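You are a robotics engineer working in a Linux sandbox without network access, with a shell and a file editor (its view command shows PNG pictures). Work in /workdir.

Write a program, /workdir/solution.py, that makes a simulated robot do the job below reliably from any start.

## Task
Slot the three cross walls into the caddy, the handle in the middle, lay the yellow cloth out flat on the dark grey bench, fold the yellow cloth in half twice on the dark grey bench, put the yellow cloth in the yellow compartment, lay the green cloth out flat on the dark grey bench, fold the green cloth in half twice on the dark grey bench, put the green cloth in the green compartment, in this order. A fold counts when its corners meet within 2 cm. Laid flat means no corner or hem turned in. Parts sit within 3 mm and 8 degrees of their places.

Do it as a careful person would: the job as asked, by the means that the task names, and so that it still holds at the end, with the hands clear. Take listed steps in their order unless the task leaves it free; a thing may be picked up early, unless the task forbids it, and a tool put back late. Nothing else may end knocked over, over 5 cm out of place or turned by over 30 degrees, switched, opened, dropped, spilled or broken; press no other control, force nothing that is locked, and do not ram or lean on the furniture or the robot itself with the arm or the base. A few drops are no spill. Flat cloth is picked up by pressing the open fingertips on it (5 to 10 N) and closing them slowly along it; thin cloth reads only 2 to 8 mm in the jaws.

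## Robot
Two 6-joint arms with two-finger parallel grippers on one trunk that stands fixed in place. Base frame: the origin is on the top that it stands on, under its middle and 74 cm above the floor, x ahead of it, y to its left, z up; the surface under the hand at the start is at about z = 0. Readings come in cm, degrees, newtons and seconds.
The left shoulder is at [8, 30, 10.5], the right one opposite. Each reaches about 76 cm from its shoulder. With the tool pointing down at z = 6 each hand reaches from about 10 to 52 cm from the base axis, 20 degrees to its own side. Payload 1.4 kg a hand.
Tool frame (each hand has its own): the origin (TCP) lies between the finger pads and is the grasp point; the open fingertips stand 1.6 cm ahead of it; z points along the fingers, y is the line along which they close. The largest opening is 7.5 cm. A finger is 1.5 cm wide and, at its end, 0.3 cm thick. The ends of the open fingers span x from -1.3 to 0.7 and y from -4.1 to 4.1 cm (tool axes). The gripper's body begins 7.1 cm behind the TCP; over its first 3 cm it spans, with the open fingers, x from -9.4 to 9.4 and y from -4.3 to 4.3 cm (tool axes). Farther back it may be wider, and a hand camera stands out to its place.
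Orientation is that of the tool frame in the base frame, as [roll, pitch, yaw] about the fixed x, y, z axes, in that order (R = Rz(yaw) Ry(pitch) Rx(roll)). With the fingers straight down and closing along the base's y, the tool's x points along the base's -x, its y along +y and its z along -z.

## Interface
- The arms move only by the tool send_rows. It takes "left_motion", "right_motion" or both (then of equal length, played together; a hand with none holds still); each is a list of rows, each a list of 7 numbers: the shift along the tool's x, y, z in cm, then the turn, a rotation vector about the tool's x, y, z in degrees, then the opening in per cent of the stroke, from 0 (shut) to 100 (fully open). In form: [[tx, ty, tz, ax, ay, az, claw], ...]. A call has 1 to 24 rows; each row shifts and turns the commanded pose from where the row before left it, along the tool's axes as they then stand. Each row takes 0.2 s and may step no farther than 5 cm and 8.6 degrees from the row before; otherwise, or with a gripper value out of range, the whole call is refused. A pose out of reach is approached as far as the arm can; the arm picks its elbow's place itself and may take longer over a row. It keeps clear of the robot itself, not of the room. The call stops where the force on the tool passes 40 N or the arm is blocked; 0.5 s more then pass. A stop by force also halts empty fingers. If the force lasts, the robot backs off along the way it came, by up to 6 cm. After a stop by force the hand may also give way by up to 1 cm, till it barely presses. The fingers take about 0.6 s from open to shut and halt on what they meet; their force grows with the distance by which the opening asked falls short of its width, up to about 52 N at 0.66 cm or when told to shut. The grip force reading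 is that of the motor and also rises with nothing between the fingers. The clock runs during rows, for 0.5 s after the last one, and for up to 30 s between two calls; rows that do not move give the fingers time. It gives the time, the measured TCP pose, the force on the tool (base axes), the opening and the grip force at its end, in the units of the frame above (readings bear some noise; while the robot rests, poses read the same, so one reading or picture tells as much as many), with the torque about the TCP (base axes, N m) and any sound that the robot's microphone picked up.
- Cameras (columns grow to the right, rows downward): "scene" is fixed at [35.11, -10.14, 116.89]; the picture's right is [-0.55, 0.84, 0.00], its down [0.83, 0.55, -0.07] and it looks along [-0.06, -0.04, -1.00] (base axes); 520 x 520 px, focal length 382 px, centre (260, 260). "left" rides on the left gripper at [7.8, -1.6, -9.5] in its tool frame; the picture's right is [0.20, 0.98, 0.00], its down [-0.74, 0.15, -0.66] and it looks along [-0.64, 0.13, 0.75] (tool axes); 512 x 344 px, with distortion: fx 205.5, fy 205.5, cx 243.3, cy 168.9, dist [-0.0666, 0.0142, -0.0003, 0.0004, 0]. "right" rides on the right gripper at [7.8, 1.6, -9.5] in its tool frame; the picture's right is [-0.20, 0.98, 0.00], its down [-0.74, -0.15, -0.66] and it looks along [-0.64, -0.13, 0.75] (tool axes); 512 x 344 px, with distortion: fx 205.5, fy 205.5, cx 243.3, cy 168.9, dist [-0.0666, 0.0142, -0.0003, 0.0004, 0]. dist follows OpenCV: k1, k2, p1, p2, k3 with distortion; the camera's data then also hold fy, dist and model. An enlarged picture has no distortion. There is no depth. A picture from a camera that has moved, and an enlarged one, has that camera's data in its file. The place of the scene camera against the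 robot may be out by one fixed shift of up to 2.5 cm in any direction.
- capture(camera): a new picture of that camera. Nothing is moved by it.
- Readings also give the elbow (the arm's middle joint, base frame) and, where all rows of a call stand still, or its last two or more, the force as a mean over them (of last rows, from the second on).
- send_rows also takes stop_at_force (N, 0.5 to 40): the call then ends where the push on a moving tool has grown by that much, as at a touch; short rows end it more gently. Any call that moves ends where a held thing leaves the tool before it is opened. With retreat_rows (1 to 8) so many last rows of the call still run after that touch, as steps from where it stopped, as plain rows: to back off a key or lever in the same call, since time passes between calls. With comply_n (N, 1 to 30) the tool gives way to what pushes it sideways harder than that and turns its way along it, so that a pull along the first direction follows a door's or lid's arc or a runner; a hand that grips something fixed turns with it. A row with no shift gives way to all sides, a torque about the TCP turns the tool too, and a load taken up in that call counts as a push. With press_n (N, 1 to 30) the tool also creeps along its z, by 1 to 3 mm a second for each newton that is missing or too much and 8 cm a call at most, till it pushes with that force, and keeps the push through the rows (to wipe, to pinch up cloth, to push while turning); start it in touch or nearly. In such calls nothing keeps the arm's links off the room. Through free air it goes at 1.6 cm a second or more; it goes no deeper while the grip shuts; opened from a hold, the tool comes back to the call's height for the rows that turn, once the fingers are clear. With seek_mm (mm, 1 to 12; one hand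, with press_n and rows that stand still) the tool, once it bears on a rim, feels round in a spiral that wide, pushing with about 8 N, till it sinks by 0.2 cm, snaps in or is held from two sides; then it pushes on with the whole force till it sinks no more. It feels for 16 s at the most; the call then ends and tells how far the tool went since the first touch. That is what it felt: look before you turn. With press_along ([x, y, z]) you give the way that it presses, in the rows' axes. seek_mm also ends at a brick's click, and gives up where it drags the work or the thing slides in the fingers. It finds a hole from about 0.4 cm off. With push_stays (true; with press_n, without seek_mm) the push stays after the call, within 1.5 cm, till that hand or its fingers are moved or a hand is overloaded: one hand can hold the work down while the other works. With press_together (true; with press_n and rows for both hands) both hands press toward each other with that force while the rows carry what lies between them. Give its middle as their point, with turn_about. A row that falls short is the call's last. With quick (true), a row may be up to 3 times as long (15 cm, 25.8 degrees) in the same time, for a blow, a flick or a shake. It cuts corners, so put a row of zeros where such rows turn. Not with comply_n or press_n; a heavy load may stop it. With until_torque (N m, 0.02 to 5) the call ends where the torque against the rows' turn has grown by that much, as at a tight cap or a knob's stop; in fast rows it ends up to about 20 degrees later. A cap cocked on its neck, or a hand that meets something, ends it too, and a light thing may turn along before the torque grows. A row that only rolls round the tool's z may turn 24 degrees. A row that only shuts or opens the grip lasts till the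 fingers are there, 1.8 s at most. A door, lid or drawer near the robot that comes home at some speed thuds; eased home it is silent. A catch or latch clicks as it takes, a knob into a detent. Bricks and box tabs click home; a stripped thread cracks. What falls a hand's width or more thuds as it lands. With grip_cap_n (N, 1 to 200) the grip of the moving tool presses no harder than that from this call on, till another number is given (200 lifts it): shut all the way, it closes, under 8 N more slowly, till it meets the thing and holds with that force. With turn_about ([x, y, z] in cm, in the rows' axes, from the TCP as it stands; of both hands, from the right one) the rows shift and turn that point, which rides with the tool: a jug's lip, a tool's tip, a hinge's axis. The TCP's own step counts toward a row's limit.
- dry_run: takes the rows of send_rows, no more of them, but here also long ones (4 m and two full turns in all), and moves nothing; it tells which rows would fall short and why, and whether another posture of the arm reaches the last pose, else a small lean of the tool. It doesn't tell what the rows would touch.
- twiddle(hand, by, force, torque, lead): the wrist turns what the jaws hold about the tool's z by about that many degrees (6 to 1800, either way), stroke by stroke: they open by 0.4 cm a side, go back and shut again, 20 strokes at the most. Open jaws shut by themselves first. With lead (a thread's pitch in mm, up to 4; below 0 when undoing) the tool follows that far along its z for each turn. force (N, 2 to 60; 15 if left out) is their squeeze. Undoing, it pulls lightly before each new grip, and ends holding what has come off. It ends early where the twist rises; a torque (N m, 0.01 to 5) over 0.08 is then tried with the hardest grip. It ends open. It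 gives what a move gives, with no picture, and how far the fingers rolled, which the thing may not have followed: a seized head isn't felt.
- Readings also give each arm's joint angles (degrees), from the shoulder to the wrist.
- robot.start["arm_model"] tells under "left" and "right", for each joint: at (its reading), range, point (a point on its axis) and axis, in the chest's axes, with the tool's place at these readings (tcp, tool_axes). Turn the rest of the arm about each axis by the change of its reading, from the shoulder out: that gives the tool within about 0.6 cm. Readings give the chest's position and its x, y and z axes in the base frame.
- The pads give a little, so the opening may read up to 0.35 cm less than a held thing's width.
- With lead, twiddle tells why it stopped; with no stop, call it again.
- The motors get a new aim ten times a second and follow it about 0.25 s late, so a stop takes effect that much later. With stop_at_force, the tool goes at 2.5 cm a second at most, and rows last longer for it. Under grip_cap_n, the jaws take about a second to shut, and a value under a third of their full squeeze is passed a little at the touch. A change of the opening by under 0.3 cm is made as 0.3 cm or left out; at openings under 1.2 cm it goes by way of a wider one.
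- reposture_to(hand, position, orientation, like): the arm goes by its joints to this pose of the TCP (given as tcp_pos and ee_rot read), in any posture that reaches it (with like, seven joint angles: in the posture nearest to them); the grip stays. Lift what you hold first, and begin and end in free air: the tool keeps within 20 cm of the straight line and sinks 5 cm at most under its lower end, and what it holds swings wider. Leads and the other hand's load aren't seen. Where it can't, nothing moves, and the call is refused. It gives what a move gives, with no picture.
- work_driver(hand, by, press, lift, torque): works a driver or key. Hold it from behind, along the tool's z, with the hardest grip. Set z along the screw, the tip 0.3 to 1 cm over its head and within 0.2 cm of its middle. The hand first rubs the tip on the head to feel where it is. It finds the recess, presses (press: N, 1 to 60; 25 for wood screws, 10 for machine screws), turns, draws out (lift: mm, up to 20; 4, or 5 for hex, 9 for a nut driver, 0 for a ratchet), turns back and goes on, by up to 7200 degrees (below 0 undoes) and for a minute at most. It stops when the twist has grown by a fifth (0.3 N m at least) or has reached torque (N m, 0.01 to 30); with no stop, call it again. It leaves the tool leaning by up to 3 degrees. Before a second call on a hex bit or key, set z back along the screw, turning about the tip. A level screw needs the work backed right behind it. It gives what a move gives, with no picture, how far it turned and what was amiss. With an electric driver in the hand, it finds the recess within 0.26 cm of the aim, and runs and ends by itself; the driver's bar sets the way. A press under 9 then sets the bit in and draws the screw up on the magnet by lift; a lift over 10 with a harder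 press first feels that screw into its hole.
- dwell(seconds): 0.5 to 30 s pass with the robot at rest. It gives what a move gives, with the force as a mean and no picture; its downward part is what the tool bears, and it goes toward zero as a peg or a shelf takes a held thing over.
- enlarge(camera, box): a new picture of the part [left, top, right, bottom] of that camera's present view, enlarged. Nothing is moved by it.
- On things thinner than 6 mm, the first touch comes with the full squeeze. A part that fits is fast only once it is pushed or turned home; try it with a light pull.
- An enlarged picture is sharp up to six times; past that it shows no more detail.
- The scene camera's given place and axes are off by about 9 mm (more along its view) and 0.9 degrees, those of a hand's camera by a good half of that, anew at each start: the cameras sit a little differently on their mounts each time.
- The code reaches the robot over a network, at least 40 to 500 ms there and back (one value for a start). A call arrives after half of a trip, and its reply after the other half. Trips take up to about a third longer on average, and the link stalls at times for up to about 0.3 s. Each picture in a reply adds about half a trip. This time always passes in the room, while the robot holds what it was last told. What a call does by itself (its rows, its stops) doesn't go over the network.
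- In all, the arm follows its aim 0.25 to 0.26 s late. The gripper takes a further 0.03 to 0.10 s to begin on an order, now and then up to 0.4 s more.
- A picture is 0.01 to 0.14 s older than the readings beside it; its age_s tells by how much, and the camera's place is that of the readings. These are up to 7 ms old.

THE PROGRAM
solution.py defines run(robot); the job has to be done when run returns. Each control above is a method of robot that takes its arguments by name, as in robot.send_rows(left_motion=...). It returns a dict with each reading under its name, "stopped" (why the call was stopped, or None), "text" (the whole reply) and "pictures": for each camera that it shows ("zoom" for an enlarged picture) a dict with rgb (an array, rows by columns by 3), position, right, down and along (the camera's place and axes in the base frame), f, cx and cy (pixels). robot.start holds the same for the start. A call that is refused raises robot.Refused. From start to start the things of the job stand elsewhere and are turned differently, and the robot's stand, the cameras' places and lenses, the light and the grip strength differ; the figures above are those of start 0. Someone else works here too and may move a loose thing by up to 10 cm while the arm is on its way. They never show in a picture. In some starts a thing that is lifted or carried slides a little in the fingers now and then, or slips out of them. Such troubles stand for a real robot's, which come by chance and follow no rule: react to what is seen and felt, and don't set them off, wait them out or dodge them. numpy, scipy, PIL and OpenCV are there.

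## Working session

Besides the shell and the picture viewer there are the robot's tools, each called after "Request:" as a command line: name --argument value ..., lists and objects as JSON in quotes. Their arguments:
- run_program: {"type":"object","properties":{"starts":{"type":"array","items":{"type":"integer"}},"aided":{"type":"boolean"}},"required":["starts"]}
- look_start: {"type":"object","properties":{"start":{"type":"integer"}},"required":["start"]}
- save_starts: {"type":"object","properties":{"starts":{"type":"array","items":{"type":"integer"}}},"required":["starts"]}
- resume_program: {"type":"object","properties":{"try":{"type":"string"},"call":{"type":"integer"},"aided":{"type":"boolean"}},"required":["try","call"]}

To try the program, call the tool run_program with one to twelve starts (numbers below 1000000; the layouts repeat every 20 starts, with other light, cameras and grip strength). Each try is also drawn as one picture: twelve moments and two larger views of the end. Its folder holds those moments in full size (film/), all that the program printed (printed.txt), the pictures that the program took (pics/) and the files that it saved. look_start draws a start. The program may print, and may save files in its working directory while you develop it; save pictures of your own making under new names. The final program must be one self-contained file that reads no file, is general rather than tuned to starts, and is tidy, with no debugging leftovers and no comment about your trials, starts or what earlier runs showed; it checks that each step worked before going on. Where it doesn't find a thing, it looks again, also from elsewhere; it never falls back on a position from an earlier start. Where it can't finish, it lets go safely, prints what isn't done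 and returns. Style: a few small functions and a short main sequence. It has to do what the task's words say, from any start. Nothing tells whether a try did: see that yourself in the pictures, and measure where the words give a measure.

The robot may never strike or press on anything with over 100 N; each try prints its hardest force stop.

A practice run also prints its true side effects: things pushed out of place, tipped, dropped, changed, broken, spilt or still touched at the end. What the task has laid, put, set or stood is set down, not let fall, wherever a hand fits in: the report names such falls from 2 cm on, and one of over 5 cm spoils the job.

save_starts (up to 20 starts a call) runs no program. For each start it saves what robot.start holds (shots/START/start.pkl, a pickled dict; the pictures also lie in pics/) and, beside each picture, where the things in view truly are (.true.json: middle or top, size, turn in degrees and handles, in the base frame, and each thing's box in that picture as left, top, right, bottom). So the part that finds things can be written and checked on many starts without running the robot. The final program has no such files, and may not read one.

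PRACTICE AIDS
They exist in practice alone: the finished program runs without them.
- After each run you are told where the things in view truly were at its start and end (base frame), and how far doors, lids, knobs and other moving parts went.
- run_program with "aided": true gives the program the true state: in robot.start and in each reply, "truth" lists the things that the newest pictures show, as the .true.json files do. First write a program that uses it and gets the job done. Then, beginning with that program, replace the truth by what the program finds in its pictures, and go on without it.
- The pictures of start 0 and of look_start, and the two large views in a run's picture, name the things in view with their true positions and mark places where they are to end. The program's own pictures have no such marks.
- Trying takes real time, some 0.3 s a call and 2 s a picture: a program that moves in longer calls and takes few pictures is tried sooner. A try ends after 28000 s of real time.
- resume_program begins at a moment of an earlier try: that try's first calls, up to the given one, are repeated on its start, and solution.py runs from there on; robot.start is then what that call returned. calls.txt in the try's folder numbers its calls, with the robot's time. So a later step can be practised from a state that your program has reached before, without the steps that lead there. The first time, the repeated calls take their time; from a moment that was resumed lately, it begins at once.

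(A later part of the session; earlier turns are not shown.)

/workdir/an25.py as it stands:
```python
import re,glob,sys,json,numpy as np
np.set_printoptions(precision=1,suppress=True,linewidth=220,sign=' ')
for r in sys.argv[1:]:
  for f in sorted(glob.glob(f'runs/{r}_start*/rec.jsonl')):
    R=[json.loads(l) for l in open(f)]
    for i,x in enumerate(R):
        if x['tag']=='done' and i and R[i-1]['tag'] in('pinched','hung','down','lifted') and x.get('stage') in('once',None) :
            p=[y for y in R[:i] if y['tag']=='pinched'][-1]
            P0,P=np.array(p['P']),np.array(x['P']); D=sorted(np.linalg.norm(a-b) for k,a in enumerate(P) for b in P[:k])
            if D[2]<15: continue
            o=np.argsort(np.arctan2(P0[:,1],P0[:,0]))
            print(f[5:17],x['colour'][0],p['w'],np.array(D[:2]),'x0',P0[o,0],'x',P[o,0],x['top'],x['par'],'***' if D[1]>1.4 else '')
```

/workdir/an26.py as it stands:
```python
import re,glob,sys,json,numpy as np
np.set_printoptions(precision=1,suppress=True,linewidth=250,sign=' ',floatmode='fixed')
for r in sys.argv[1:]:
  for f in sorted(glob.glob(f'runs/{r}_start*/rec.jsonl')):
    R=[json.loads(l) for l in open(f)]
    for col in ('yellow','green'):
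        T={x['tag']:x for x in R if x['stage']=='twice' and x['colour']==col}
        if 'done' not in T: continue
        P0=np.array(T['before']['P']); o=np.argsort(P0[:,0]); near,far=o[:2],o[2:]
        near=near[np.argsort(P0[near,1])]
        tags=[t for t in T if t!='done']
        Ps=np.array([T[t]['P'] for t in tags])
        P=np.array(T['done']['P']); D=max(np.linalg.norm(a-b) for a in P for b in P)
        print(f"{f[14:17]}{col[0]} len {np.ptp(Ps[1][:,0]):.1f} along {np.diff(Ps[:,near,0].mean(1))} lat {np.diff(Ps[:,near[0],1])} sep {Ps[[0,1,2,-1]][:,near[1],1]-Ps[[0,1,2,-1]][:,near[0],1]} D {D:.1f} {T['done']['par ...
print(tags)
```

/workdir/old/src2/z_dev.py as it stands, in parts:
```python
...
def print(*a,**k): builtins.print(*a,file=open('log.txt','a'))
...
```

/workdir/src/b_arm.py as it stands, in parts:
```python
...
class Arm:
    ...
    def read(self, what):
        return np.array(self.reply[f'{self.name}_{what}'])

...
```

```bash
cd /workdir; python3 an24.py 084; python3 an26.py 084; python3 an25.py 084; grep -H -E 'RETRY|TROUBLE|STOP' runs/084_start*/log.txt | cut -c1-200; for s in 184 192; do echo == $s; awk '/## yellow_once/,/## end/' runs/084_start$s/log.txt | grep -v -E 'level|touch' | cut -c1-230; done
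```

```text
184y w0.29 nearshift [-1.8 -1.3] [-2.5  1. ] tip [ 4.7  4.2  1.6] n [ 0.4  0.8  0.1] [-0.4 -0.8  0.1] lo [-1.   0.1  1.1] hi [-2.1  0.   0.5] D 2.6 2.6 end 6.0
185y w0.32 nearshift [-1.1 -0.1] [ 0.1 -0.1] tip [ 4.3  3.8  1.7] n [ 0.2  0.4  0.1] [-0.2 -0.4  0.2] lo [-0.5  0.3  1.1] hi [-1.2 -0.   0.5] D 1.5 1.5 end 1.0
186y w0.32 nearshift [-1.1 -0. ] [ 0.1 -0.1] tip [ 4.   3.8  1.7] n [ 0.2  0.5  0.1] [-0.2 -0.5  0.2] lo [-0.3 -0.2  0.8] hi [-1.1 -0.5  0.4] D 1.8 1.8 end 1.4
187y w0.30 nearshift [-0.8 -0.7] [ 0.  0.] tip [ 4.3  2.9  1.6] n [ 0.2  0.8  0.1] [-0.2 -0.8  0.2] lo [ 0.  -0.1  0.6] hi [-1.6  0.   0.6] D 2.0 1.9 end 1.7
188y w0.80 nearshift [-0.1 -0. ] [-0.  -0.1] tip [ 3.9  3.6  1.6] n [ 0.5  0.2  0.1] [-0.5 -0.2  0.1] lo [-0.5  0.7  1.1] hi [-1.  -0.3  0.2] D 1.6 1.6 end 1.4
189y w0.33 nearshift [-1.   0.2] [ 0.  -0.1] tip [ 4.3  3.4  1.8] n [ 0.3  0.3  0.1] [-0.3 -0.3  0.2] lo [ 0.2 -0.2  0.9] hi [-0.7 -0.6  0.4] D 1.4 1.4 end 1.4
190y w0.38 nearshift [-0.7 -0.2] [-0.1 -0. ] tip [ 3.8  3.9  1.5] n [ 0.2  0.4  0.1] [-0.2 -0.4  0.2] lo [-0.   0.1  0.5] hi [-0.9 -0.1  0.2] D 1.2 1.2 end 1.0
191y w0.32 nearshift [-0.6 -0.5] [-0.  -0.1] tip [ 4.   3.4  1.7] n [ 0.2  0.5  0.1] [-0.2 -0.5  0.2] lo [ 0.1 -0.6  1.1] hi [-1.3 -0.4  0.8] D 1.9 1.8 end 1.8
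192y w0.33 nearshift [-0.8 -0.1] [ 0.  -0.1] tip [ 4.   3.5  1.8] n [ 0.3  0.4  0.1] [-0.3 -0.4  0.2] lo [-1.1 -0.1  1.4] hi [-1.7 -0.5  0.4] D 2.2 2.2 end 3.5
193y w0.33 nearshift [-0.6 -0.2] [-0.1  0. ] tip [ 3.8  4.1  1.6] n [ 0.3  0.4  0.1] [-0.3 -0.4  0.2] lo [-0.2  0.1  1. ] hi [-1.  -0.5  0.6] D 1.7 1.6 end 1.5
194y w0.35 nearshift [-0.4 -0. ] [-0.1 -0. ] tip [ 4.   3.7  1.4] n [ 0.1  0.4  0.1] [-0.1 -0.4  0.2] lo [ 0.4  0.   1.1] hi [-0.3  0.1  0.6] D 1.1 0.9 end 1.7
195y w0.31 nearshift [-1.4 -0. ] [ 0.1 -0.1] tip [ 3.9  4.   1.7] n [ 0.2  0.4  0.1] [-0.2 -0.4  0.2] lo [-0.5  0.   1. ] hi [-1.3 -0.2  0.3] D 1.7 1.7 end 1.4
184y len 25.1 along [ 0.4  0.3 -1.4 -0.1 -0.1 -0.9 -2.5] lat [ 0.1 -0.6 -0.3  0.0 -0.1 -0.6  1.1] sep [ 1.4  1.3  1.8  1.6] D 2.6 {}
185y len 25.5 along [ 0.0 -0.0 -1.1 -0.1  0.0  0.1  0.1] lat [ 0.0  0.0 -0.1 -0.0  0.0  0.0 -0.1] sep [ 0.8  0.8  0.8  0.8] D 1.5 {}
186y len 26.4 along [ 0.0 -0.1 -1.0 -0.0  0.0  0.1  0.1] lat [ 0.0 -0.1  0.1  0.0  0.0 -0.1 -0.1] sep [ 1.0  1.0  1.1  1.1] D 1.8 {}
187y len 24.3 along [ 1.2 -0.1 -1.5 -0.5  0.0  0.0  0.0] lat [-0.8  0.0 -0.4  0.1  0.0  0.0  0.0] sep [ 0.9  1.5  1.5  1.5] D 2.0 {}
188y len 25.9 along [ 0.2 -0.2  0.0 -0.1 -0.0  0.0  0.0 -0.0] lat [ 0.1 -0.1 -0.0 -0.1  0.0  0.0 -0.0 -0.1] sep [ 0.3  0.2  0.3  0.4] D 1.6 {}
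189y len 26.1 along [ 0.0  0.0 -1.0  0.0  0.0  0.0  0.0] lat [ 0.0  0.0  0.2  0.0  0.0  0.0 -0.1] sep [ 0.7  0.7  0.8  0.7] D 1.4 {}
190y len 26.2 along [ 0.0 -0.1 -0.9 -0.0  0.0  0.3 -0.1] lat [ 0.0 -0.1  0.1 -0.1  0.1 -0.2 -0.1] sep [ 0.8  0.8  0.8  0.8] D 1.2 {}
191y len 24.9 along [ 0.1  0.0 -0.7  0.0  0.0  0.0 -0.0] lat [-0.0 -0.3 -0.4  0.0  0.1  0.0 -0.1] sep [ 0.9  1.0  1.1  1.1] D 1.9 {}
192y len 26.2 along [ 0.1 -0.0 -1.0 -0.0  0.0  0.0  0.0] lat [-0.0 -0.1 -0.1  0.0  0.0 -0.0  0.0] sep [ 0.7  0.7  0.8  0.7] D 2.2 {}
193y len 27.0 along [ 0.1 -0.0 -0.9  0.0  0.0  0.3 -0.1] lat [-0.0 -0.1 -0.0  0.0  0.0 -0.1  0.0] sep [ 0.8  0.8  0.8  0.8] D 1.7 {}
194y len 25.6 along [ 0.0  0.0 -0.7  0.0  0.0  0.2 -0.1] lat [ 0.0  0.0  0.1  0.0  0.0 -0.1 -0.0] sep [ 0.8  0.8  0.8  0.8] D 1.1 {}
195y len 26.5 along [ 0.0 -0.1 -1.2 -0.1  0.0  0.0  0.1] lat [ 0.0  0.0 -0.0  0.0  0.0  0.0 -0.1] sep [ 0.8  0.8  0.8  0.8] D 1.7 {}
['before', 'pinched', 'unpinned', 'sight6', 'sight2.5', 'sight1.5', 'down', 'ironed']
084_start184 y [0.2, 0.35] [ 0.3  1.7] x0 [-10.4  12.9  12.3 -11.8] x [-2.4 -0.7 -0.4 -0.6] 1.6 {} ***
084_start185 y [0.21, 0.17] [ 0.3  1. ] x0 [-11.2  12.7  12.3 -11.8] x [-2.1 -1.1 -0.4 -0.6] 1.3 {} 
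084_start186 y [0.21, 0.17] [ 0.2  1.1] x0 [-11.3  12.6  12.4 -11.7] x [-2.  -0.9 -0.2 -0.4] 1.4 {} 
084_start187 y [0.23, 0.23] [ 0.1  1. ] x0 [-10.4  13.4  12.6 -11.6] x [-1.1 -0.1 -0.  -0.1] 1.3 {} 
084_start188 y [0.19, 0.21] [ 1.   1.7] x0 [-11.3  12.5  12.6 -11.7] x [-1.6 -1.2 -3.3 -4.8] 3.3 {} ***
084_start189 y [0.22, 0.18] [ 0.3  0.9] x0 [-11.2  12.6  12.3 -12. ] x [-2.  -1.2 -0.9 -1.2] 1.5 {} 
084_start190 y [0.2, 0.22] [ 0.1  1. ] x0 [-11.7  12.2  12.5 -11.8] x [-2.3 -1.3 -0.4 -0.4] 1.4 {} 
084_start191 y [0.19, 0.22] [ 0.2  1.1] x0 [-11.6  12.2  12.3 -11.8] x [-2.3 -1.2 -0.4 -0.4] 1.2 {} 
084_start192 y [0.18, 0.18] [ 0.7  0.9] x0 [-11.4  12.2  12.5 -11.9] x [-2.  -1.3 -0.8 -1.3] 1.7 {} 
084_start193 y [0.18, 0.18] [ 0.7  1.1] x0 [-11.2  12.5  11.8 -12.4] x [-1.8 -0.8 -1.  -1.7] 1.7 {} 
084_start194 y [0.18, 0.18] [ 0.1  0.9] x0 [-11.3  12.6  12.3 -11.8] x [-1.7 -0.8 -0.6 -0.7] 1.3 {} 
084_start195 y [0.2, 0.2] [ 0.2  0.8] x0 [-10.8  12.7  12.  -12. ] x [-1.7 -0.9 -0.6 -0.7] 1.3 {} 
runs/084_start184/log.txt:RETRY put_in Lost('the fingers did not get the cloth')
runs/084_start184/log.txt:RETRY put_in Lost('the fingers did not get the cloth')
runs/084_start187/log.txt:   STOP 229 stopped in row 12 (right hand): the held thing left the tool; the commanded pose is now the measured one
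runs/084_start187/log.txt:RETRY put_in Lost('the fingers did not get the cloth')
runs/084_start188/log.txt:   STOP 110 stopped in row 14 (right hand): the held thing left the tool; the commanded pose is now the measured one
runs/084_start188/log.txt:RETRY move_rest Slipped('stopped in row 14 (right hand): the held thing left the tool; the commanded pose is now the measured one')
runs/084_start188/log.txt:RETRY twice Lost('the fingers did not get all the layers')
runs/084_start193/log.txt:RETRY seat_wall Lost('a part is not where it was')
runs/084_start195/log.txt:   STOP 116 stopped in row 13 (right hand): the held thing left the tool; the commanded pose is now the measured one
runs/084_start195/log.txt:RETRY move_rest Slipped('stopped in row 13 (right hand): the held thing left the tool; the commanded pose is now the measured one')
== 184
## yellow_once call 140 t=242.8
   hem [ 0.3  -0.41] hidden False held True
   hem [-0.31 -0.26] hidden False held True
   hem [-0.29 -0.29] hidden False held True
   hem [-1.01 -0.39] hidden False held True
   before   w [4.97 5.02] d [28.1 28.1 28.1 28.3 39.5 40.2] P [ 14.8 -14.7   0.1] [14.4 13.5  0.1] [-13.9  13.5   0.1] [-13.4 -14.6   0.3]
  pinched l t=263.7 c=154 real=394 tip=[ 32.3  -15.6    0.38] d=[0.23 0.06 0.37] dR=[-0.4  0.4  0.3] F=[-3.4  3.6  7.4] w=0.2
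  pinched r t=263.7 c=154 real=394 tip=[ 32.79 -39.32   0.18] d=[ 0.12 -0.11  0.11] dR=[-0.4 -0.6 -0.5] F=[-2.   1.   9.4] w=0.37
   pinched  w [0.2  0.35] d [23.3 24.1 27.9 28.2 36.2 37.3] P [ 12.9 -14.8   0.1] [12.3 13.4  0.1] [-11.8  13.    0.1] [-10.4 -14.8   0.3]
   hung     w [0.2 0.2] d [ 1.1  1.3 26.5 27.1 27.4 28. ] P [  8.5 -15.4   2.1] [ 8.1 12.7  1.3] [ 7.4 12.   0.7] [  7.8 -14.4   2.7]
   down     w [0.2 0.2] d [ 0.3  1.8 27.7 27.9 28.  28.2] P [ -0.7 -15.1   0.1] [-0.4 13.1  0.2] [-0.5 12.9  0.1] [ -2.5 -14.8   0.1]
  see yellow at [ 24.8 -27.2] 0.0 size [14.6 28.6] area 383 bow [-0.24  0.01] sides [27.65 13.41 28.05 13.4 ] fill [0.29 0.28 0.3  0.27] TRUE open 0.53 top 1.6 d [ 0.3  1.7 27.7 27.8 28.  28.1] corners [ 32.2 -41.7   0.1] [ 31.5 -
   done     w [3.04 3.01] d [ 0.3  1.7 27.7 27.8 28.  28.1] P [ -0.7 -15.    0.1] [-0.4 13.1  0.2] [-0.5 12.9  0.1] [ -2.4 -14.8   0.1]
PAR twice {}
## yellow_twice call 164 t=283.9
  swivelled -90 r t=306.0 c=175 real=500 tip=[ 32.05 -26.11   0.09] d=[-0.45  0.25  0.08] dR=[0.6 0.7 0.9] F=[-4.1  0.4  8.2] w=7.48
  see yellow at [ 32.3  -25.75] -91.0 size [14.37 29.01] area 381 bow [-0.19 -0.17] sides [27.76 13.4  27.56 13.62] fill [0.27 0.28 0.32 0.28] TRUE open 0.53 top 1.5 d [ 0.3  1.4 27.6 27.9 28.  28.2] corners [ 17.7 -32.8   0.2] [ 
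  swivelled -89 r t=339.3 c=192 real=574 tip=[ 32.64 -26.31   0.12] d=[0.14 0.05 0.14] dR=[-0.2 -0.4  1.4] F=[ 2.  -0.9 11.4] w=7.5
  see yellow at [ 32.48 -26.01] -182.7 size [14.87 28.82] area 386 bow [-0.11 -0.13] sides [27.77 13.82 27.49 14.32] fill [0.28 0.29 0.32 0.25] TRUE open 0.54 top 1.5 d [ 0.3  1.4 27.7 27.9 27.9 28.1] corners [ 25.8 -11.5   0.2] [
   hem [-0.21 -0.22] hidden False held True
   before   w [0.   4.99] d [ 0.3  1.5 27.6 27.8 27.8 28. ] P [-14.1  -7.2   0.4] [13.9 -6.9  0.2] [13.7 -6.7  0.1] [-13.9  -5.8   0. ]
  pinched r t=377.1 c=215 real=663 tip=[ 28.99 -35.7    0.17] d=[-0.02  0.11  0.22] dR=[-0.  -0.7 -0.4] F=[ 1.2 -1.3 12.3] w=0.31
   pinched  w [0.   0.29] d [ 0.9  1.4 24.8 24.9 25.  25.1] P [-13.7  -7.1   0.4] [11.4 -6.2  1. ] [11.2 -6.3  0.1] [-13.6  -5.8   0. ]
   unpinned w [0.   0.29] d [ 1.1  1.8 24.5 24.5 24.9 25. ] P [-13.3  -7.7   0.1] [11.5 -6.1  1.1] [11.2 -6.3  0.1] [-13.4  -5.9   0.1]
   hem [0.11 0.31] hidden False held False
   sight6   w [0.   0.29] d [ 1.4  1.7 18.1 18.4 19.  19.2] P [-14.9  -7.9   0.1] [ 0.9 -6.3 10.9] [ 0.9 -6.5  9.5] [-14.7  -6.2   0.1]
   hem [-0.87  0.41] hidden False held False
   sight2.5 w [0.   0.29] d [ 1.3  1.7 12.1 12.5 12.8 13.2] P [-15.   -8.    0.1] [-5.5 -6.1  9. ] [-5.3 -6.3  7.7] [-14.7  -6.2   0.1]
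   hem [-0.17  0.21] hidden False held True
   sight1.5 w [0.   0.29] d [1.4 1.9 6.5 6.9 7.2 7.6] P [-15.2  -8.1   0.1] [-9.2 -6.9  4.6] [-9.1 -7.1  3.2] [-14.8  -6.2   0.1]
   down     w [0.   0.29] d [1.7 1.8 6.1 6.6 6.7 7.2] P [-16.1  -8.7   0.1] [-9.8 -6.7  3.2] [-9.7 -6.9  1.5] [-15.6  -7.    0.1]
   ironed   w [0.   2.99] d [1.3 1.4 1.8 1.9 1.9 2.6] P [-18.8  -7.6   0.1] [-20.5  -6.8   0.5] [-19.4  -6.7   1.1] [-18.   -6.    0.1]
  see yellow at [ 31.05 -14.22] -106.5 size [16.04 14.53] area 212 bow [0.04 0.17] sides [13.39 15.42 13.27 13.85] fill [0.31 0.29 0.35 0.32] TRUE open 0.29 top 2.0 d [1.3 1.4 1.8 1.9 1.9 2.6] corners [25.7 -6.9  0.1] [26.7 -5.3  
   done     w [0.   2.99] d [1.3 1.4 1.8 1.9 1.9 2.6] P [-18.8  -7.6   0.1] [-20.5  -6.8   0.5] [-19.4  -6.7   1.1] [-18.   -6.    0.1]
PAR in {}
## yellow_in call 247 t=426.9
   locate share 0.58 moved [-0.25 -0.64 -0.18] [0.05 0.37 0.01]
  swivelled -82 r t=454.3 c=262 real=862 tip=[ 33.15 -25.21   0.46] d=[3.15 0.43 0.48] dR=[ 0.2 -7.5  0.9] F=[ 4.3  2.2 11.8] w=7.48
  see yellow at [ 30.63 -25.07] -176.8 size [16.38 14.31] area 211 bow [0.26 0.18] sides [13.35 15.59 13.04 14.37] fill [0.32 0.29 0.31 0.31] TRUE open 0.29 top 2.0 d [1.2 1.4 1.8 1.8 1.9 2.6] corners [ 35.7 -17.5   0.1] [ 37.5 -1
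  swivelled -93 r t=488.6 c=279 real=937 tip=[ 30.8  -25.64   0.25] d=[0.8  0.   0.27] dR=[-0.4 -2.6  1.3] F=[ 2.9  0.5 11.3] w=7.48
  see yellow at [ 30.96 -25.21] -273.0 size [16.03 14.51] area 208 bow [0.23 0.26] sides [13.91 15.5  12.55 14.43] fill [0.28 0.31 0.31 0.29] TRUE open 0.3 top 2.0 d [1.2 1.2 1.8 1.8 1.9 2.7] corners [ 37.5 -31.    0.1] [ 37.1 -32
  down l t=507.1 c=288 real=962 tip=[ 31.54 -17.14   1.63] d=[0.08 0.   0.07] dR=[ 0.  -0.2  0. ] F=[0.1 0.5 6.3] w=3.15
   before   w [3.15 7.48] d [1.2 1.2 1.8 1.8 1.9 2.7] P [-5.5 -6.8  0.1] [-7.3 -6.5  0.4] [-6.2 -6.2  0.8] [-5.1 -5.1  0.1]
  pushed r t=521.2 c=293 real=987 tip=[ 31.07 -20.53   0.42] d=[-0.35 -2.48  0.12] dR=[-4.6  0.3 -3.4] F=[ -5.  -12.1  10.1] w=7.48
   under    w [3.15 7.48] d [1.2 1.3 1.7 1.8 1.9 2.7] P [-4.1 -6.4  0.1] [-5.9 -6.   0.4] [-4.7 -5.8  0.8] [-3.6 -4.7  0.1]
  gripped l t=528.7 c=298 real=1015 tip=[ 31.54 -16.23   0.72] d=[ 0.03 -0.01  0.17] dR=[-0.3 -0.  -0.2] F=[ 0.7 -0.7  1.2] w=0.0
   pinched  w [0.   7.48] d [1.2 1.3 1.7 1.8 1.9 2.7] P [-4.1 -6.4  0.1] [-5.9 -5.9  0.4] [-4.7 -5.7  0.8] [-3.5 -4.7  0.1]
RETRY put_in Lost('the fingers did not get the cloth')
   done     w [3.04 7.48] d [1.2 1.3 1.7 1.8 1.9 2.7] P [-4.  -6.3  0.1] [-5.8 -5.9  0.4] [-4.7 -5.7  0.9] [-3.5 -4.7  0.1]
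  swivelled 9 r t=559.2 c=319 real=1065 tip=[ 30.75 -25.15   0.26] d=[0.75 0.49 0.19] dR=[ 0.8 -1.7 -0.7] F=[ 2.9  2.6 10.3] w=7.48
  see yellow at [ 30.4 -25.4] -270.0 size [16.2 14.2] area 207 bow [0.3  0.32] sides [13.7  15.65 12.55 14.35] fill [0.29 0.29 0.29 0.32] TRUE open 0.29 top 2.0 d [1.2 1.3 1.7 1.8 1.9 2.7] corners [ 37.8 -30.2   0.1] [ 37.5 -32.1 
  down l t=578.0 c=328 real=1088 tip=[ 30.25 -17.23   1.74] d=[-0.1  -0.09  0.18] dR=[-0.5 -0.3 -0.2] F=[-0.1  1.4  5.8] w=3.3
   before   w [3.3  7.48] d [1.2 1.3 1.7 1.8 1.9 2.7] P [-4.8 -7.4  0.1] [-6.7 -7.1  0.4] [-5.6 -6.7  0.8] [-4.5 -5.6  0.1]
  pushed r t=592.1 c=333 real=1112 tip=[ 30.27 -20.54   0.46] d=[-0.08 -3.19  0.16] dR=[-5.3  0.3 -4.8] F=[ -4.8 -15.3   6.9] w=7.48
   under    w [3.3  7.48] d [1.2 1.2 1.7 1.8 1.9 2.7] P [-3.6 -6.8  0.1] [-5.4 -6.4  0.4] [-4.3 -6.1  0.8] [-3.1 -5.1  0.1]
  gripped l t=599.5 c=338 real=1132 tip=[ 30.21 -16.13   0.58] d=[-0.14  0.09  0.04] dR=[-0.1  0.4 -0.3] F=[-0.2 -0.9  2.2] w=0.0
   pinched  w [0.   7.48] d [1.2 1.2 1.7 1.8 1.9 2.7] P [-3.8 -6.9  0.1] [-5.6 -6.5  0.4] [-4.5 -6.2  0.8] [-3.3 -5.2  0.1]
RETRY put_in Lost('the fingers did not get the cloth')
   done     w [2.99 7.48] d [1.2 1.2 1.7 1.8 1.9 2.7] P [-3.8 -6.9  0.1] [-5.6 -6.5  0.4] [-4.5 -6.2  0.8] [-3.3 -5.2  0.1]
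  swivelled 0 r t=630.9 c=360 real=1177 tip=[ 30.4  -25.13   0.29] d=[0.4  0.51 0.25] dR=[ 0.9 -1.3  0. ] F=[ 4.1  3.1 10.9] w=7.48
  see yellow at [ 30.17 -25.26] -274.4 size [16.15 14.45] area 208 bow [0.22 0.33] sides [13.72 15.45 12.66 14.31] fill [0.31 0.32 0.3  0.3 ] TRUE open 0.3 top 2.0 d [1.2 1.2 1.7 1.8 1.9 2.7] corners [ 37.1 -30.7   0.1] [ 36.8 -32
  down l t=648.9 c=369 real=1193 tip=[ 30.86 -16.94   1.71] d=[-0.03  0.12  0.15] dR=[ 0.1 -0.2  0.2] F=[-1.   1.4  4.2] w=3.28
   before   w [3.28 7.48] d [1.2 1.2 1.7 1.8 1.9 2.7] P [-4.9 -7.3  0.1] [-6.9 -7.1  0.4] [-5.8 -6.8  0.8] [-4.7 -5.6  0.1]
  pushed r t=663.5 c=374 real=1216 tip=[ 30.51 -20.08   0.46] d=[-0.41 -3.5   0.16] dR=[-5.7  0.5 -5.2] F=[ -5.6 -15.5   7.7] w=7.48
   under    w [3.28 7.48] d [1.2 1.2 1.7 1.8 2.  2.8] P [-3.1 -6.6  0.1] [-5.  -6.3  0.5] [-3.8 -6.   0.7] [-2.6 -4.9  0.1]
  gripped l t=670.8 c=379 real=1235 tip=[ 31.16 -16.4    1.29] d=[ 0.21 -0.24  0.75] dR=[-1.8 -0.5 -0.5] F=[ 1.1 -1.5  2.4] w=0.13
   pinched  w [0.13 7.48] d [1.1 1.5 1.6 1.8 2.  2.8] P [-3.5 -6.9  0.1] [-5.4 -6.4  0.5] [-3.9 -6.2  0.8] [-3.  -5.1  0.1]
   done     w [1.83 7.48] d [1.3 2.5 3.2 3.9 4.8 6. ] P [-9.1 -7.7  2.4] [-9.1 -4.6  4.7] [-7.1 -7.   1. ] [-6.5 -8.1  0.6]
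## end call 388 t=691.1
== 192
## yellow_once call 124 t=219.5
   hem [-0.7  -0.28] hidden False held True
   hem [-0.62 -0.26] hidden False held True
   hem [-0.8  -0.47] hidden False held True
   hem [-1.31 -0.67] hidden False held True
   before   w [5. 5.] d [27.7 28.  28.1 28.4 39.4 40. ] P [ 14.5 -14.6   0.1] [14.6 13.5  0.1] [-13.8  13.5   0.1] [-13.2 -14.5   0.3]
  pinched l t=243.7 c=139 real=364 tip=[ 31.6  -14.75  -0.02] d=[ 0.22  0.57 -0.09] dR=[ 0.9 -0.2  0.5] F=[-1.3  2.4  6.7] w=0.18
  pinched r t=243.7 c=139 real=364 tip=[ 32.13 -39.     0.08] d=[-0.13  0.05  0.1 ] dR=[ 0.1 -0.4 -0. ] F=[ 0.7 -0.9  7.2] w=0.22
   pinched  w [0.18 0.18] d [23.6 24.4 28.  28.2 36.6 37.3] P [ 12.2 -14.8   0.1] [12.5 13.4  0.1] [-11.9  13.7   0.1] [-11.4 -14.3   0.3]
   hung     w [0.18 0.18] d [ 1.1  1.3 26.8 27.3 27.5 28. ] P [  7.9 -14.9   2.4] [ 8.2 13.1  1.2] [ 7.1 12.5  0.7] [  7.1 -14.2   2.7]
   down     w [0.18 0.18] d [ 0.7  0.9 27.7 27.9 28.2 28.4] P [ -1.3 -14.8   0.2] [-0.7 13.4  0.2] [-1.4 13.6  0.1] [ -2.  -14.3   0.1]
  see yellow at [ 24.2 -26.9] 0.0 size [14.2 28.4] area 380 bow [-0.2   0.11] sides [27.7 13.  27.6 13.3] fill [0.32 0.31 0.33 0.25] TRUE open 0.52 top 1.7 d [ 0.7  0.9 27.6 27.9 28.2 28.5] corners [ 31.5 -41.4   0.2] [ 31.  -13.2
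   done     w [3.   3.03] d [ 0.7  0.9 27.6 27.9 28.2 28.5] P [ -1.3 -14.9   0.2] [-0.7 13.3  0.2] [-1.3 13.6  0.1] [ -2.  -14.3   0.1]
PAR twice {}
## yellow_twice call 149 t=263.9
  swivelled -90 r t=286.5 c=161 real=486 tip=[ 31.77 -25.75   0.02] d=[-0.73  0.28  0.04] dR=[0.5 1.  1.5] F=[-3.3 -0.1  6.5] w=7.47
  see yellow at [ 31.96 -25.63] -84.4 size [14.31 28.74] area 377 bow [-0.27 -0.02] sides [27.68 12.86 27.53 13.41] fill [0.31 0.29 0.34 0.24] TRUE open 0.53 top 1.6 d [ 0.6  0.9 27.7 27.8 28.2 28.4] corners [ 18.3 -34.2   0.2] [ 
  swivelled -96 r t=318.7 c=176 real=555 tip=[ 33.63 -26.07   0.12] d=[ 1.13 -0.03  0.08] dR=[-0.3 -2.4  1.4] F=[-0.9 -0.3  5.8] w=7.51
  see yellow at [ 32.21 -25.6 ] -163.9 size [14.44 28.54] area 379 bow [-0.03 -0.04] sides [27.51 13.75 27.26 13.9 ] fill [0.31 0.26 0.32 0.25] TRUE open 0.53 top 1.6 d [ 0.7  0.9 27.5 27.8 28.1 28.4] corners [ 21.4 -13.9   0.2] [
  swivelled -16 r t=341.9 c=190 real=592 tip=[ 33.27 -25.71   0.09] d=[0.77 0.32 0.08] dR=[ 0.2 -1.5  1. ] F=[-2.3  0.7  6.8] w=7.47
  see yellow at [ 32.75 -25.62] -173.0 size [14.68 28.42] area 380 bow [ 0.14 -0.03] sides [27.65 13.96 27.05 13.91] fill [0.3  0.26 0.32 0.26] TRUE open 0.53 top 1.6 d [ 0.8  0.9 27.6 28.1 28.2 28.7] corners [ 24.  -12.3   0.2] [
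   hem [-0.41 -0.68] hidden False held True
   before   w [0. 5.] d [ 0.8  0.9 27.6 28.1 28.2 28.6] P [-14.3  -6.9   0.2] [13.9 -6.9  0.2] [14.3 -6.3  0.1] [-13.7  -6.3   0. ]
  pinched r t=378.3 c=212 real=680 tip=[ 30.84 -36.36   0.04] d=[0.13 0.03 0.06] dR=[ 0.1 -0.4  0.3] F=[ 2.9 -2.1 11.5] w=0.37
   pinched  w [0.   0.33] d [ 0.8  1.7 24.4 24.8 25.7 26.2] P [-14.1  -6.9   0.2] [12.1 -6.5  1. ] [10.7 -6.2  0.1] [-13.6  -6.3   0. ]
   unpinned w [0.   0.33] d [ 0.9  1.6 24.3 24.8 25.6 26.1] P [-14.1  -7.    0.3] [12.  -6.5  1. ] [10.7 -6.3  0.1] [-13.6  -6.3   0.1]
   hem [-0.64  0.69] hidden False held False
   sight6   w [0.   0.33] d [ 1.   1.8 17.3 17.7 19.1 19.4] P [-15.1  -7.1   0.3] [ 1.1 -6.8 11. ] [-0.2 -6.5  9.7] [-14.5  -6.4   0.1]
   hem [0.16 0.19] hidden False held True
   sight2.5 w [0.   0.33] d [ 1.1  1.9 10.8 11.2 12.6 13. ] P [-15.2  -7.1   0.3] [-5.7 -6.7  9.1] [-6.7 -6.6  7.5] [-14.5  -6.3   0.1]
   hem [0.06 0.09] hidden False held True
   sight1.5 w [0.   0.33] d [1.1 1.8 5.2 5.7 6.9 7.3] P [-15.2  -7.1   0.3] [-9.2 -6.6  4.5] [-10.3  -6.3   3.1] [-14.5  -6.3   0.1]
   down     w [0.   0.33] d [1.  1.8 4.5 5.1 6.  6.4] P [-15.1  -7.1   0.2] [-9.5 -6.7  3.2] [-10.3  -6.5   1.7] [-14.5  -6.3   0.1]
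   ironed   w [0. 3.] d [1.  1.2 1.3 1.5 2.  2.2] P [-15.1  -7.1   0.2] [-16.5  -7.3   0.4] [-15.9  -6.8   1.4] [-14.4  -6.4   0.1]
  see yellow at [ 31.51 -16.15] -82.0 size [15.65 14.38] area 203 bow [0.16 0.31] sides [13.53 14.94 13.4  13.82] fill [0.3  0.3  0.27 0.32] TRUE open 0.29 top 2.1 d [1.  1.2 1.3 1.5 2.  2.2] corners [ 23.8 -11.5   0.2] [ 23.5 -10
   done     w [0. 3.] d [1.  1.2 1.3 1.5 2.  2.2] P [-15.1  -7.1   0.2] [-16.5  -7.3   0.4] [-15.9  -6.8   1.4] [-14.4  -6.4   0.1]
PAR in {}
## yellow_in call 244 t=427.0
   locate share 0.33 moved [ 0.71 -0.4  -0.04] [-0.17  0.03  0.92]
  swivelled -94 r t=456.8 c=260 real=872 tip=[ 32.16 -24.84   0.23] d=[2.16 0.56 0.25] dR=[ 0.9 -4.9  1.6] F=[4.1 0.9 8.7] w=7.51
  see yellow at [ 30.55 -24.68] -164.1 size [15.28 14.13] area 198 bow [0.17 0.13] sides [13.51 14.67 13.61 13.91] fill [0.3  0.26 0.28 0.3 ] TRUE open 0.29 top 2.1 d [1.  1.3 1.5 1.5 2.  2.3] corners [ 35.7 -16.5   0.2] [ 37.1 -1
  swivelled -105 r t=490.6 c=276 real=942 tip=[ 29.73 -25.51   0.18] d=[-0.27 -0.11  0.17] dR=[-0.7  0.9  1.6] F=[ 1.1 -0.1  9. ] w=7.51
  see yellow at [ 29.99 -25.3 ] -272.7 size [15.37 14.92] area 203 bow [0.17 0.27] sides [14.11 14.71 13.25 13.72] fill [0.28 0.31 0.31 0.32] TRUE open 0.29 top 2.1 d [1.  1.1 1.5 1.5 2.1 2.4] corners [ 37.6 -31.3   0.2] [ 37.6 -3
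  down l t=508.5 c=285 real=966 tip=[ 30.32 -17.34   1.4 ] d=[-0.04  0.2  -0.15] dR=[ 0.1 -0.1  0.3] F=[0.3 0.7 5.4] w=3.18
   before   w [3.18 7.51] d [1.  1.1 1.5 1.5 2.1 2.4] P [-5.7 -7.9  0.2] [-7.2 -8.   0.3] [-6.7 -7.4  1.1] [-4.9 -7.2  0.1]
  pushed r t=522.2 c=290 real=988 tip=[ 30.18 -20.61   0.39] d=[-0.13 -2.16  0.09] dR=[-3.9  0.3 -3.2] F=[ -3.9 -11.5   5.7] w=7.47
   under    w [3.18 7.47] d [1.  1.1 1.4 1.5 2.1 2.4] P [-4.  -7.5  0.2] [-5.5 -7.5  0.3] [-4.9 -6.9  1.1] [-3.1 -6.9  0.1]
  gripped l t=529.3 c=295 real=1013 tip=[ 30.54 -16.76   1.05] d=[ 0.14 -0.14  0.5 ] dR=[-1.1 -0.5 -0.2] F=[ 0.1 -1.   2.3] w=0.26
   pinched  w [0.26 7.51] d [1.2 1.2 1.3 1.6 2.  2.6] P [-3.8 -7.5  0.1] [-5.4 -7.3  0.3] [-4.5 -7.2  1.1] [-2.8 -6.8  0.1]
   done     w [1.78 7.51] d [1.5 2.3 2.8 3.1 3.5 3.5] P [-7.6 -4.4  0.7] [-9.1 -4.6  2.4] [-6.7 -7.   1.4] [-6.1 -4.1  0.6]
## end call 305 t=550.1
```

```bash
cd /workdir; cat > an27.py <<'E'
import re,glob,sys,json,numpy as np
np.set_printoptions(precision=1,suppress=True,linewidth=250,sign=' ',floatmode='fixed')
for r in sys.argv[1:]:
  for f in sorted(glob.glob(f'runs/{r}_start*/rec.jsonl')):
    R=[json.loads(l) for l in open(f)]; L=open(f.replace('rec.jsonl','log.txt')).read()
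    pushes=re.findall(r'pushed r .*? d=\[(.*?)\] dR=\[(.*?)\] F=\[(.*?)\]',L); downs=re.findall(r'down l .*? d=\[(.*?)\] dR=\[(.*?)\] F=\[(.*?)\]',L); k=0
    for i,x in enumerate(R):
        if x['stage']=='in' and x['tag']=='before':
            b,u,p,d=R[i:i+4]; D=lambda y:max(np.linalg.norm(np.subtract(a,c)) for a in y['P'] for c in y['P'])
            t=[y for y in R[:i] if y['tag']=='done' and y['stage']=='twice'][-1]
            v=lambda s:np.array(s.split(),float)
            print(f"{f[14:17]}{x['colour'][0]} moved {(np.mean(u['P'],0)-np.mean(b['P'],0))[:2]} grip {(np.mean(p['P'],0)-np.mean(u['P'],0))[0]:.1f} back {np.min(b['P'],0)[0]:.1f} w {p['w'][0]:.2f} d {v(pushes[k][0])} F {v(pushes[k][2])} left z {v(downs[k][0])[2]:.2f} F {v(downs[k][2])[2]} D {D(t):.1f} {D(b):.1f} {D(p):.1f} {D(d):.1f}"); k+=1
E
python3 an27.py 084 083 081; d=runs/084_start184; ls $d | tr '\n' ' ' | cut -c800-1600
```

```text
184y moved [ 1.4  0.4] grip 0.0 back -7.3 w 0.00 d [-0.3 -2.5  0.1] F [ -5.0 -12.1  10.1] left z 0.07 F 6.3 D 2.6 2.7 2.7 2.7
184y moved [ 1.3  0.6] grip -0.2 back -6.7 w 0.00 d [-0.1 -3.2  0.2] F [ -4.8 -15.3   6.9] left z 0.18 F 5.8 D 2.6 2.7 2.7 2.7
184y moved [ 1.9  0.7] grip -0.3 back -6.8 w 0.13 d [-0.4 -3.5  0.2] F [ -5.6 -15.5   7.7] left z 0.15 F 4.2 D 2.6 2.7 2.8 6.0
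185y moved [ 1.8  0.4] grip 0.0 back -6.6 w 0.24 d [-0.2 -2.5  0.1] F [ -4.3 -10.7   7.3] left z 0.16 F 5.9 D 1.5 1.5 1.2 1.0
186y moved [ 1.7  0.1] grip 0.1 back -6.8 w 0.21 d [ 0.0 -2.2  0.1] F [ -2.8 -10.6   6.0] left z 0.14 F 4.6 D 1.8 1.8 1.5 1.4
187y moved [ 0.6  0.6] grip 1.4 back -7.7 w 0.00 d [-0.3 -3.4 -0.0] F [ -1.9 -10.0   6.3] left z 2.96 F 1.1 D 2.0 2.1 2.1 2.1
187y moved [ 1.6  0.4] grip 0.2 back -7.6 w 0.23 d [-0.4 -2.9  0.1] F [ -5.9 -14.5   6.7] left z 0.14 F 5.1 D 2.0 2.0 1.7 1.7
188y moved [ 1.9  0.3] grip -0.2 back -6.8 w 0.21 d [-0.2 -2.5  0.1] F [ -4.5 -10.9   7.9] left z -0.13 F 5.6 D 1.6 1.9 1.7 1.4
189y moved [ 1.8  0.5] grip -0.1 back -6.9 w 0.26 d [-0.6 -2.4  0.1] F [ -5.3 -11.8   5.8] left z -0.15 F 5.1 D 1.4 1.4 1.4 1.4
190y moved [ 1.3  0.6] grip 0.0 back -6.8 w 0.28 d [-0.2 -2.7  0.1] F [ -4.1 -13.1   7.1] left z 0.12 F 6.6 D 1.2 1.3 1.2 1.0
191y moved [ 2.1  0.4] grip -0.3 back -6.9 w 0.24 d [-0.4 -2.1  0.1] F [ -4.7 -11.2   7.1] left z 0.34 F 6.0 D 1.9 2.1 1.8 1.8
192y moved [ 1.7  0.4] grip 0.3 back -7.2 w 0.26 d [-0.1 -2.2  0.1] F [ -3.9 -11.5   5.7] left z -0.15 F 5.4 D 2.2 2.4 2.6 3.5
193y moved [ 1.7  0.5] grip -0.0 back -7.1 w 0.22 d [-0.2 -2.5  0.1] F [ -5.4 -12.6   6.8] left z -0.07 F 6.0 D 1.7 1.7 1.6 1.5
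194y moved [ 1.8  0.2] grip 0.0 back -7.1 w 0.23 d [-0.2 -2.3  0.1] F [ -5.0 -12.3   7.9] left z 0.18 F 4.6 D 1.1 1.2 1.4 1.7
195y moved [ 1.9  0.4] grip 0.1 back -7.1 w 0.22 d [-0.1 -2.1  0.1] F [ -4.6 -11.3   6.4] left z 0.42 F 5.9 D 1.7 1.7 1.2 1.4
184y moved [ 1.7  0.5] grip 0.0 back -6.7 w 0.22 d [-0.2 -2.4  0.1] F [ -4.2 -12.8   6.5] left z 0.11 F 6.5 D 1.3 2.0 2.0 1.5
184g moved [ 1.5  0.6] grip 0.1 back -7.2 w 0.24 d [ 0.3 -2.4  0.1] F [ -3.5 -11.5   6.8] left z 0.13 F 5.8 D 1.5 1.6 1.6 1.6
185y moved [ 1.8  0.4] grip 0.1 back -6.6 w 0.24 d [-0.1 -2.5  0.0] F [ -4.8 -10.4   6.9] left z 0.18 F 6.2 D 1.3 1.1 1.2 1.2
185g moved [ 1.7  0.4] grip 0.0 back -7.2 w 0.24 d [-0.4 -2.6  0.0] F [ -5.1 -10.1   6.9] left z 0.13 F 6.2 D 1.2 1.2 1.3 1.4
186y moved [ 1.4  0.6] grip 0.0 back -7.2 w 0.21 d [-0.2 -2.4  0.1] F [ -5.0 -12.9   7.2] left z 0.17 F 6.7 D 2.1 2.8 2.8 1.8
186g moved [ 1.5  0.2] grip 0.0 back -7.1 w 0.21 d [-0.1 -2.5  0.2] F [ -2.4 -14.1   6.7] left z 0.22 F 6.5 D 1.6 1.9 2.1 1.8
187y moved [ 1.8  0.4] grip -0.5 back -7.3 w 0.15 d [-0.3 -2.6  0.0] F [ -4.5 -12.5   7.6] left z 0.06 F 4.9 D 2.8 3.0 3.0 2.7
187g moved [ 2.0  0.4] grip 0.0 back -6.9 w 0.23 d [-0.3 -2.4  0.1] F [ -3.6 -10.9   5.8] left z 0.10 F 5.8 D 1.8 2.0 2.0 1.6
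188y moved [ 1.7  0.6] grip 0.0 back -6.8 w 0.25 d [-0.2 -2.3  0.1] F [ -5.0 -11.9   6.1] left z -0.12 F 6.1 D 1.3 1.4 1.4 1.2
188g moved [ 1.5  0.3] grip 0.1 back -7.0 w 0.23 d [-0.1 -2.3  0.1] F [ -3.1 -12.6   7.0] left z -0.14 F 6.0 D 1.7 1.7 1.6 1.8
189y moved [ 1.5  0.5] grip 0.0 back -7.2 w 0.26 d [-0.5 -2.6  0.1] F [ -4.8 -11.7   6.7] left z -0.16 F 6.0 D 1.2 1.4 1.5 1.4
189g moved [ 1.5  0.4] grip 0.1 back -7.1 w 0.26 d [-0.5 -2.6  0.1] F [ -6.0 -12.8   9.5] left z -0.17 F 6.2 D 1.6 2.2 2.2 1.8
190y moved [ 1.5  0.5] grip 0.2 back -6.8 w 0.00 d [ 0.2 -2.5 -0.0] F [-3.2 -6.4  5.9] left z 2.88 F 1.5 D 1.2 1.1 1.2 1.2
190y moved [ 1.3  0.3] grip 0.1 back -6.8 w 0.24 d [-0.3 -3.2  0.1] F [ -4.1 -15.7   7.7] left z 0.17 F 6.1 D 1.2 1.2 1.2 1.5
190g moved [ 1.5  0.6] grip 0.0 back -6.9 w 0.26 d [-0.4 -2.5  0.2] F [ -4.0 -12.8   5.9] left z 0.12 F 6.0 D 1.5 1.5 1.3 1.5
191y moved [ 2.2  0.3] grip 0.0 back -7.3 w 0.24 d [-0.2 -2.2  0.1] F [ -5.0 -10.5   6.3] left z 0.38 F 6.7 D 1.9 2.4 2.3 1.7
191g moved [ 1.9  0.5] grip -0.0 back -7.3 w 0.24 d [-0.3 -2.3  0.1] F [ -4.5 -11.4   7.5] left z 0.35 F 5.4 D 1.5 1.7 1.8 1.9
192y moved [ 1.9  0.7] grip -0.2 back -7.4 w 0.00 d [-0.3 -2.2  0.0] F [-3.4 -7.5  4.9] left z 2.84 F 2.1 D 3.3 3.0 3.1 3.1
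192y moved [ 2.0  0.3] grip 0.0 back -7.5 w 0.22 d [-0.1 -2.8  0.1] F [ -4.5 -12.0   5.6] left z -0.08 F 4.3 D 3.3 3.1 3.1 3.2
192g moved [ 2.0  0.4] grip -0.4 back -7.1 w 0.00 d [-0.2 -2.3  0.0] F [-1.6 -7.4  6.2] left z 2.59 F 1.5 D 3.7 4.1 4.0 4.0
192g moved [ 1.9  0.4] grip 0.2 back -7.1 w 0.22 d [-0.4 -2.9  0.1] F [ -5.1 -14.3   7.8] left z -0.12 F 5.3 D 3.7 4.0 3.9 4.5
193y moved [ 1.7  0.2] grip 0.1 back -7.2 w 0.26 d [-0.3 -2.4  0.1] F [ -5.0 -11.2   7.1] left z -0.09 F 5.2 D 1.7 2.0 2.0 1.7
193g moved [ 1.7  0.3] grip 0.0 back -7.2 w 0.22 d [-0.4 -2.4  0.1] F [ -6.4 -13.2   8.2] left z -0.05 F 5.9 D 1.4 1.4 1.5 1.3
194y moved [ 1.9  0.2] grip -0.0 back -7.3 w 0.18 d [-0.0 -2.4  0.1] F [-3.2 -9.2  6.2] left z 0.22 F 5.9 D 2.0 3.1 3.3 5.7
194g moved [ 2.1  0.3] grip 0.1 back -7.1 w 0.28 d [-0.0 -2.5  0.1] F [-5.1 -9.9  7.4] left z 0.16 F 6.8 D 1.4 1.6 1.6 1.6
195y moved [ 1.9  0.3] grip 0.0 back -7.1 w 0.22 d [-0.1 -2.3  0.1] F [-4.0 -9.3  7.0] left z 0.43 F 5.4 D 1.1 1.6 1.6 1.4
195g moved [ 1.8  0.4] grip 0.1 back -6.9 w 0.22 d [-0.3 -2.3  0.1] F [ -5.4 -12.0   7.5] left z 0.46 F 7.0 D 1.3 1.3 1.4 1.2
164y moved [ 1.7  0.7] grip 0.0 back -6.9 w 0.24 d [ 0.1 -2.4  0.1] F [ -3.2 -10.7   5.5] left z 0.14 F 6.0 D 1.3 1.2 1.2 1.3
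164g moved [ 1.5  0.7] grip 0.0 back -6.9 w 0.24 d [ 0.2 -2.6  0.1] F [ -4.6 -12.4   7.8] left z 0.15 F 5.8 D 1.3 1.7 1.8 1.6
165y moved [ 1.7  0.4] grip -0.1 back -7.2 w 0.23 d [-0.5 -2.2  0.0] F [-4.3 -9.1  6.2] left z 0.08 F 4.1 D 1.8 1.8 1.7 1.2
165g moved [ 1.7  0.4] grip -0.1 back -7.2 w 0.23 d [-0.8 -2.4 -0.0] F [ -6.4 -11.4   8.0] left z 0.10 F 5.2 D 2.4 2.2 2.0 1.3
166y moved [ 1.9  0.4] grip -0.2 back -7.3 w 0.25 d [-0.2 -2.5  0.1] F [ -2.6 -11.7   6.2] left z 0.24 F 5.2 D 5.0 5.0 5.0 2.1
166g moved [ 1.8  0.5] grip -0.0 back -6.8 w 0.00 d [-0.2 -2.3  0.1] F [-3.0 -7.5  5.0] left z 3.35 F 1.8 D 2.0 2.0 1.9 1.9
166g moved [ 1.9  0.2] grip -0.2 back -6.7 w 0.22 d [-0.0 -3.0  0.1] F [ -4.4 -13.7   7.0] left z 0.22 F 5.6 D 2.0 1.9 1.5 1.2
167y moved [ 2.0  0.4] grip -0.1 back -7.1 w 0.22 d [-0.2 -2.2  0.1] F [ -4.0 -11.7   5.4] left z 0.12 F 5.1 D 1.6 1.6 1.3 1.5
167g moved [ 1.7  0.2] grip 0.4 back -7.3 w 0.24 d [-0.1 -2.1  0.1] F [ -2.9 -10.9   6.2] left z 0.16 F 4.5 D 2.3 2.2 1.7 2.6
168y moved [ 1.7  0.3] grip -0.1 back -7.0 w 0.25 d [-0.0 -2.6  0.1] F [ -4.9 -11.8   8.5] left z -0.03 F 5.1 D 1.5 1.5 1.3 1.4
169y moved [ 1.8  0.5] grip -0.2 back -7.4 w 0.22 d [-0.0 -2.5  0.1] F [ -3.3 -11.4   6.0] left z 0.02 F 5.8 D 2.0 2.0 1.7 1.4
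169g moved [ 1.8  0.2] grip 0.0 back -7.3 w 0.24 d [-0.1 -2.6  0.1] F [ -3.5 -10.5   6.7] left z -0.01 F 4.1 D 1.7 1.7 1.5 1.7
170y moved [ 1.8  0.5] grip 0.2 back -7.1 w 0.23 d [-0.5 -2.4  0.2] F [ -4.0 -12.1   6.1] left z 0.09 F 5.7 D 1.1 1.1 1.0 1.0
170g moved [ 1.5  0.1] grip 0.2 back -7.2 w 0.23 d [-0.6 -2.6  0.2] F [ -2.9 -11.2   4.4] left z 0.11 F 5.9 D 1.5 1.4 1.5 1.6
172y moved [ 1.7  0.5] grip -0.1 back -7.3 w 0.22 d [-0.4 -2.1  0.1] F [ -4.5 -11.8   7.7] left z -0.16 F 5.2 D 1.8 1.7 1.6 1.5
172g moved [ 1.9  0.5] grip -0.1 back -6.7 w 0.22 d [-0.3 -2.2  0.1] F [ -3.9 -11.1   4.9] left z -0.15 F 4.9 D 2.4 2.3 2.3 2.9
173y moved [ 1.5  0.3] grip 0.0 back -6.8 w 0.27 d [ 0.0 -2.6  0.1] F [ -3.6 -12.1   7.8] left z 0.04 F 5.9 D 1.2 1.1 1.0 1.2
173g moved [ 1.9  0.4] grip -0.3 back -7.2 w 0.19 d [-0.3 -2.5  0.1] F [ -3.6 -10.8   6.8] left z 0.00 F 5.6 D 2.7 2.5 1.8 2.4
174y moved [ 2.1  0.1] grip 0.0 back -7.1 w 0.27 d [ 0.1 -2.1  0.1] F [ -4.0 -10.7   8.8] left z 0.18 F 6.4 D 1.5 1.3 1.2 1.3
174g moved [ 1.4  0.4] grip 0.3 back -7.4 w 0.00 d [-0.1 -2.7  0.1] F [-1.7 -8.9  7.3] left z 3.17 F 0.9 D 2.9 2.9 2.9 2.9
174g moved [ 2.0  0.5] grip -0.0 back -7.5 w 0.23 d [-0.2 -2.7  0.1] F [ -4.8 -14.0   8.5] left z 0.28 F 5.2 D 2.9 2.9 2.4 1.4
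175y moved [ 1.9  0.1] grip 0.0 back -7.5 w 0.21 d [ 0.1 -2.5  0.1] F [ -4.8 -10.6   7.8] left z 0.55 F 6.5 D 1.6 1.6 1.5 1.4
175g moved [ 1.9  0.2] grip 0.1 back -7.4 w 0.23 d [ 0.1 -2.4  0.1] F [ -4.5 -10.8   7.8] left z 0.58 F 7.4 D 1.8 1.6 1.4 1.3
pg k057_143s.jpg k058_143s.jpg k059_156pil.jpg k060_158hul.jpg k061_160dol.jpg k062_164c.jpg k063_179c.jpg k064_196c.jpg k065_202s.jpg k066_217pir.jpg k067_221unr.jpg k068_223s.jpg k069_225s.jpg k070_227s.jpg k071_229dor.jpg k072_244irr.jpg k073_247c.jpg k074_250.jpg k075_266c.jpg k076_283c.jpg k077_294unl.jpg k078_299pil.jpg k079_310e.jpg k080_323c.jpg k081_334unl.jpg k082_339pil.jpg k083_350e.jpg k084_364c.jpg k085_375unl.jpg k086_380pil.jpg k087_387e.jpg log.txt p073.png p075.png p076.png p080.png p084.png pics printed.txt rec.jsonl solution.py 
```

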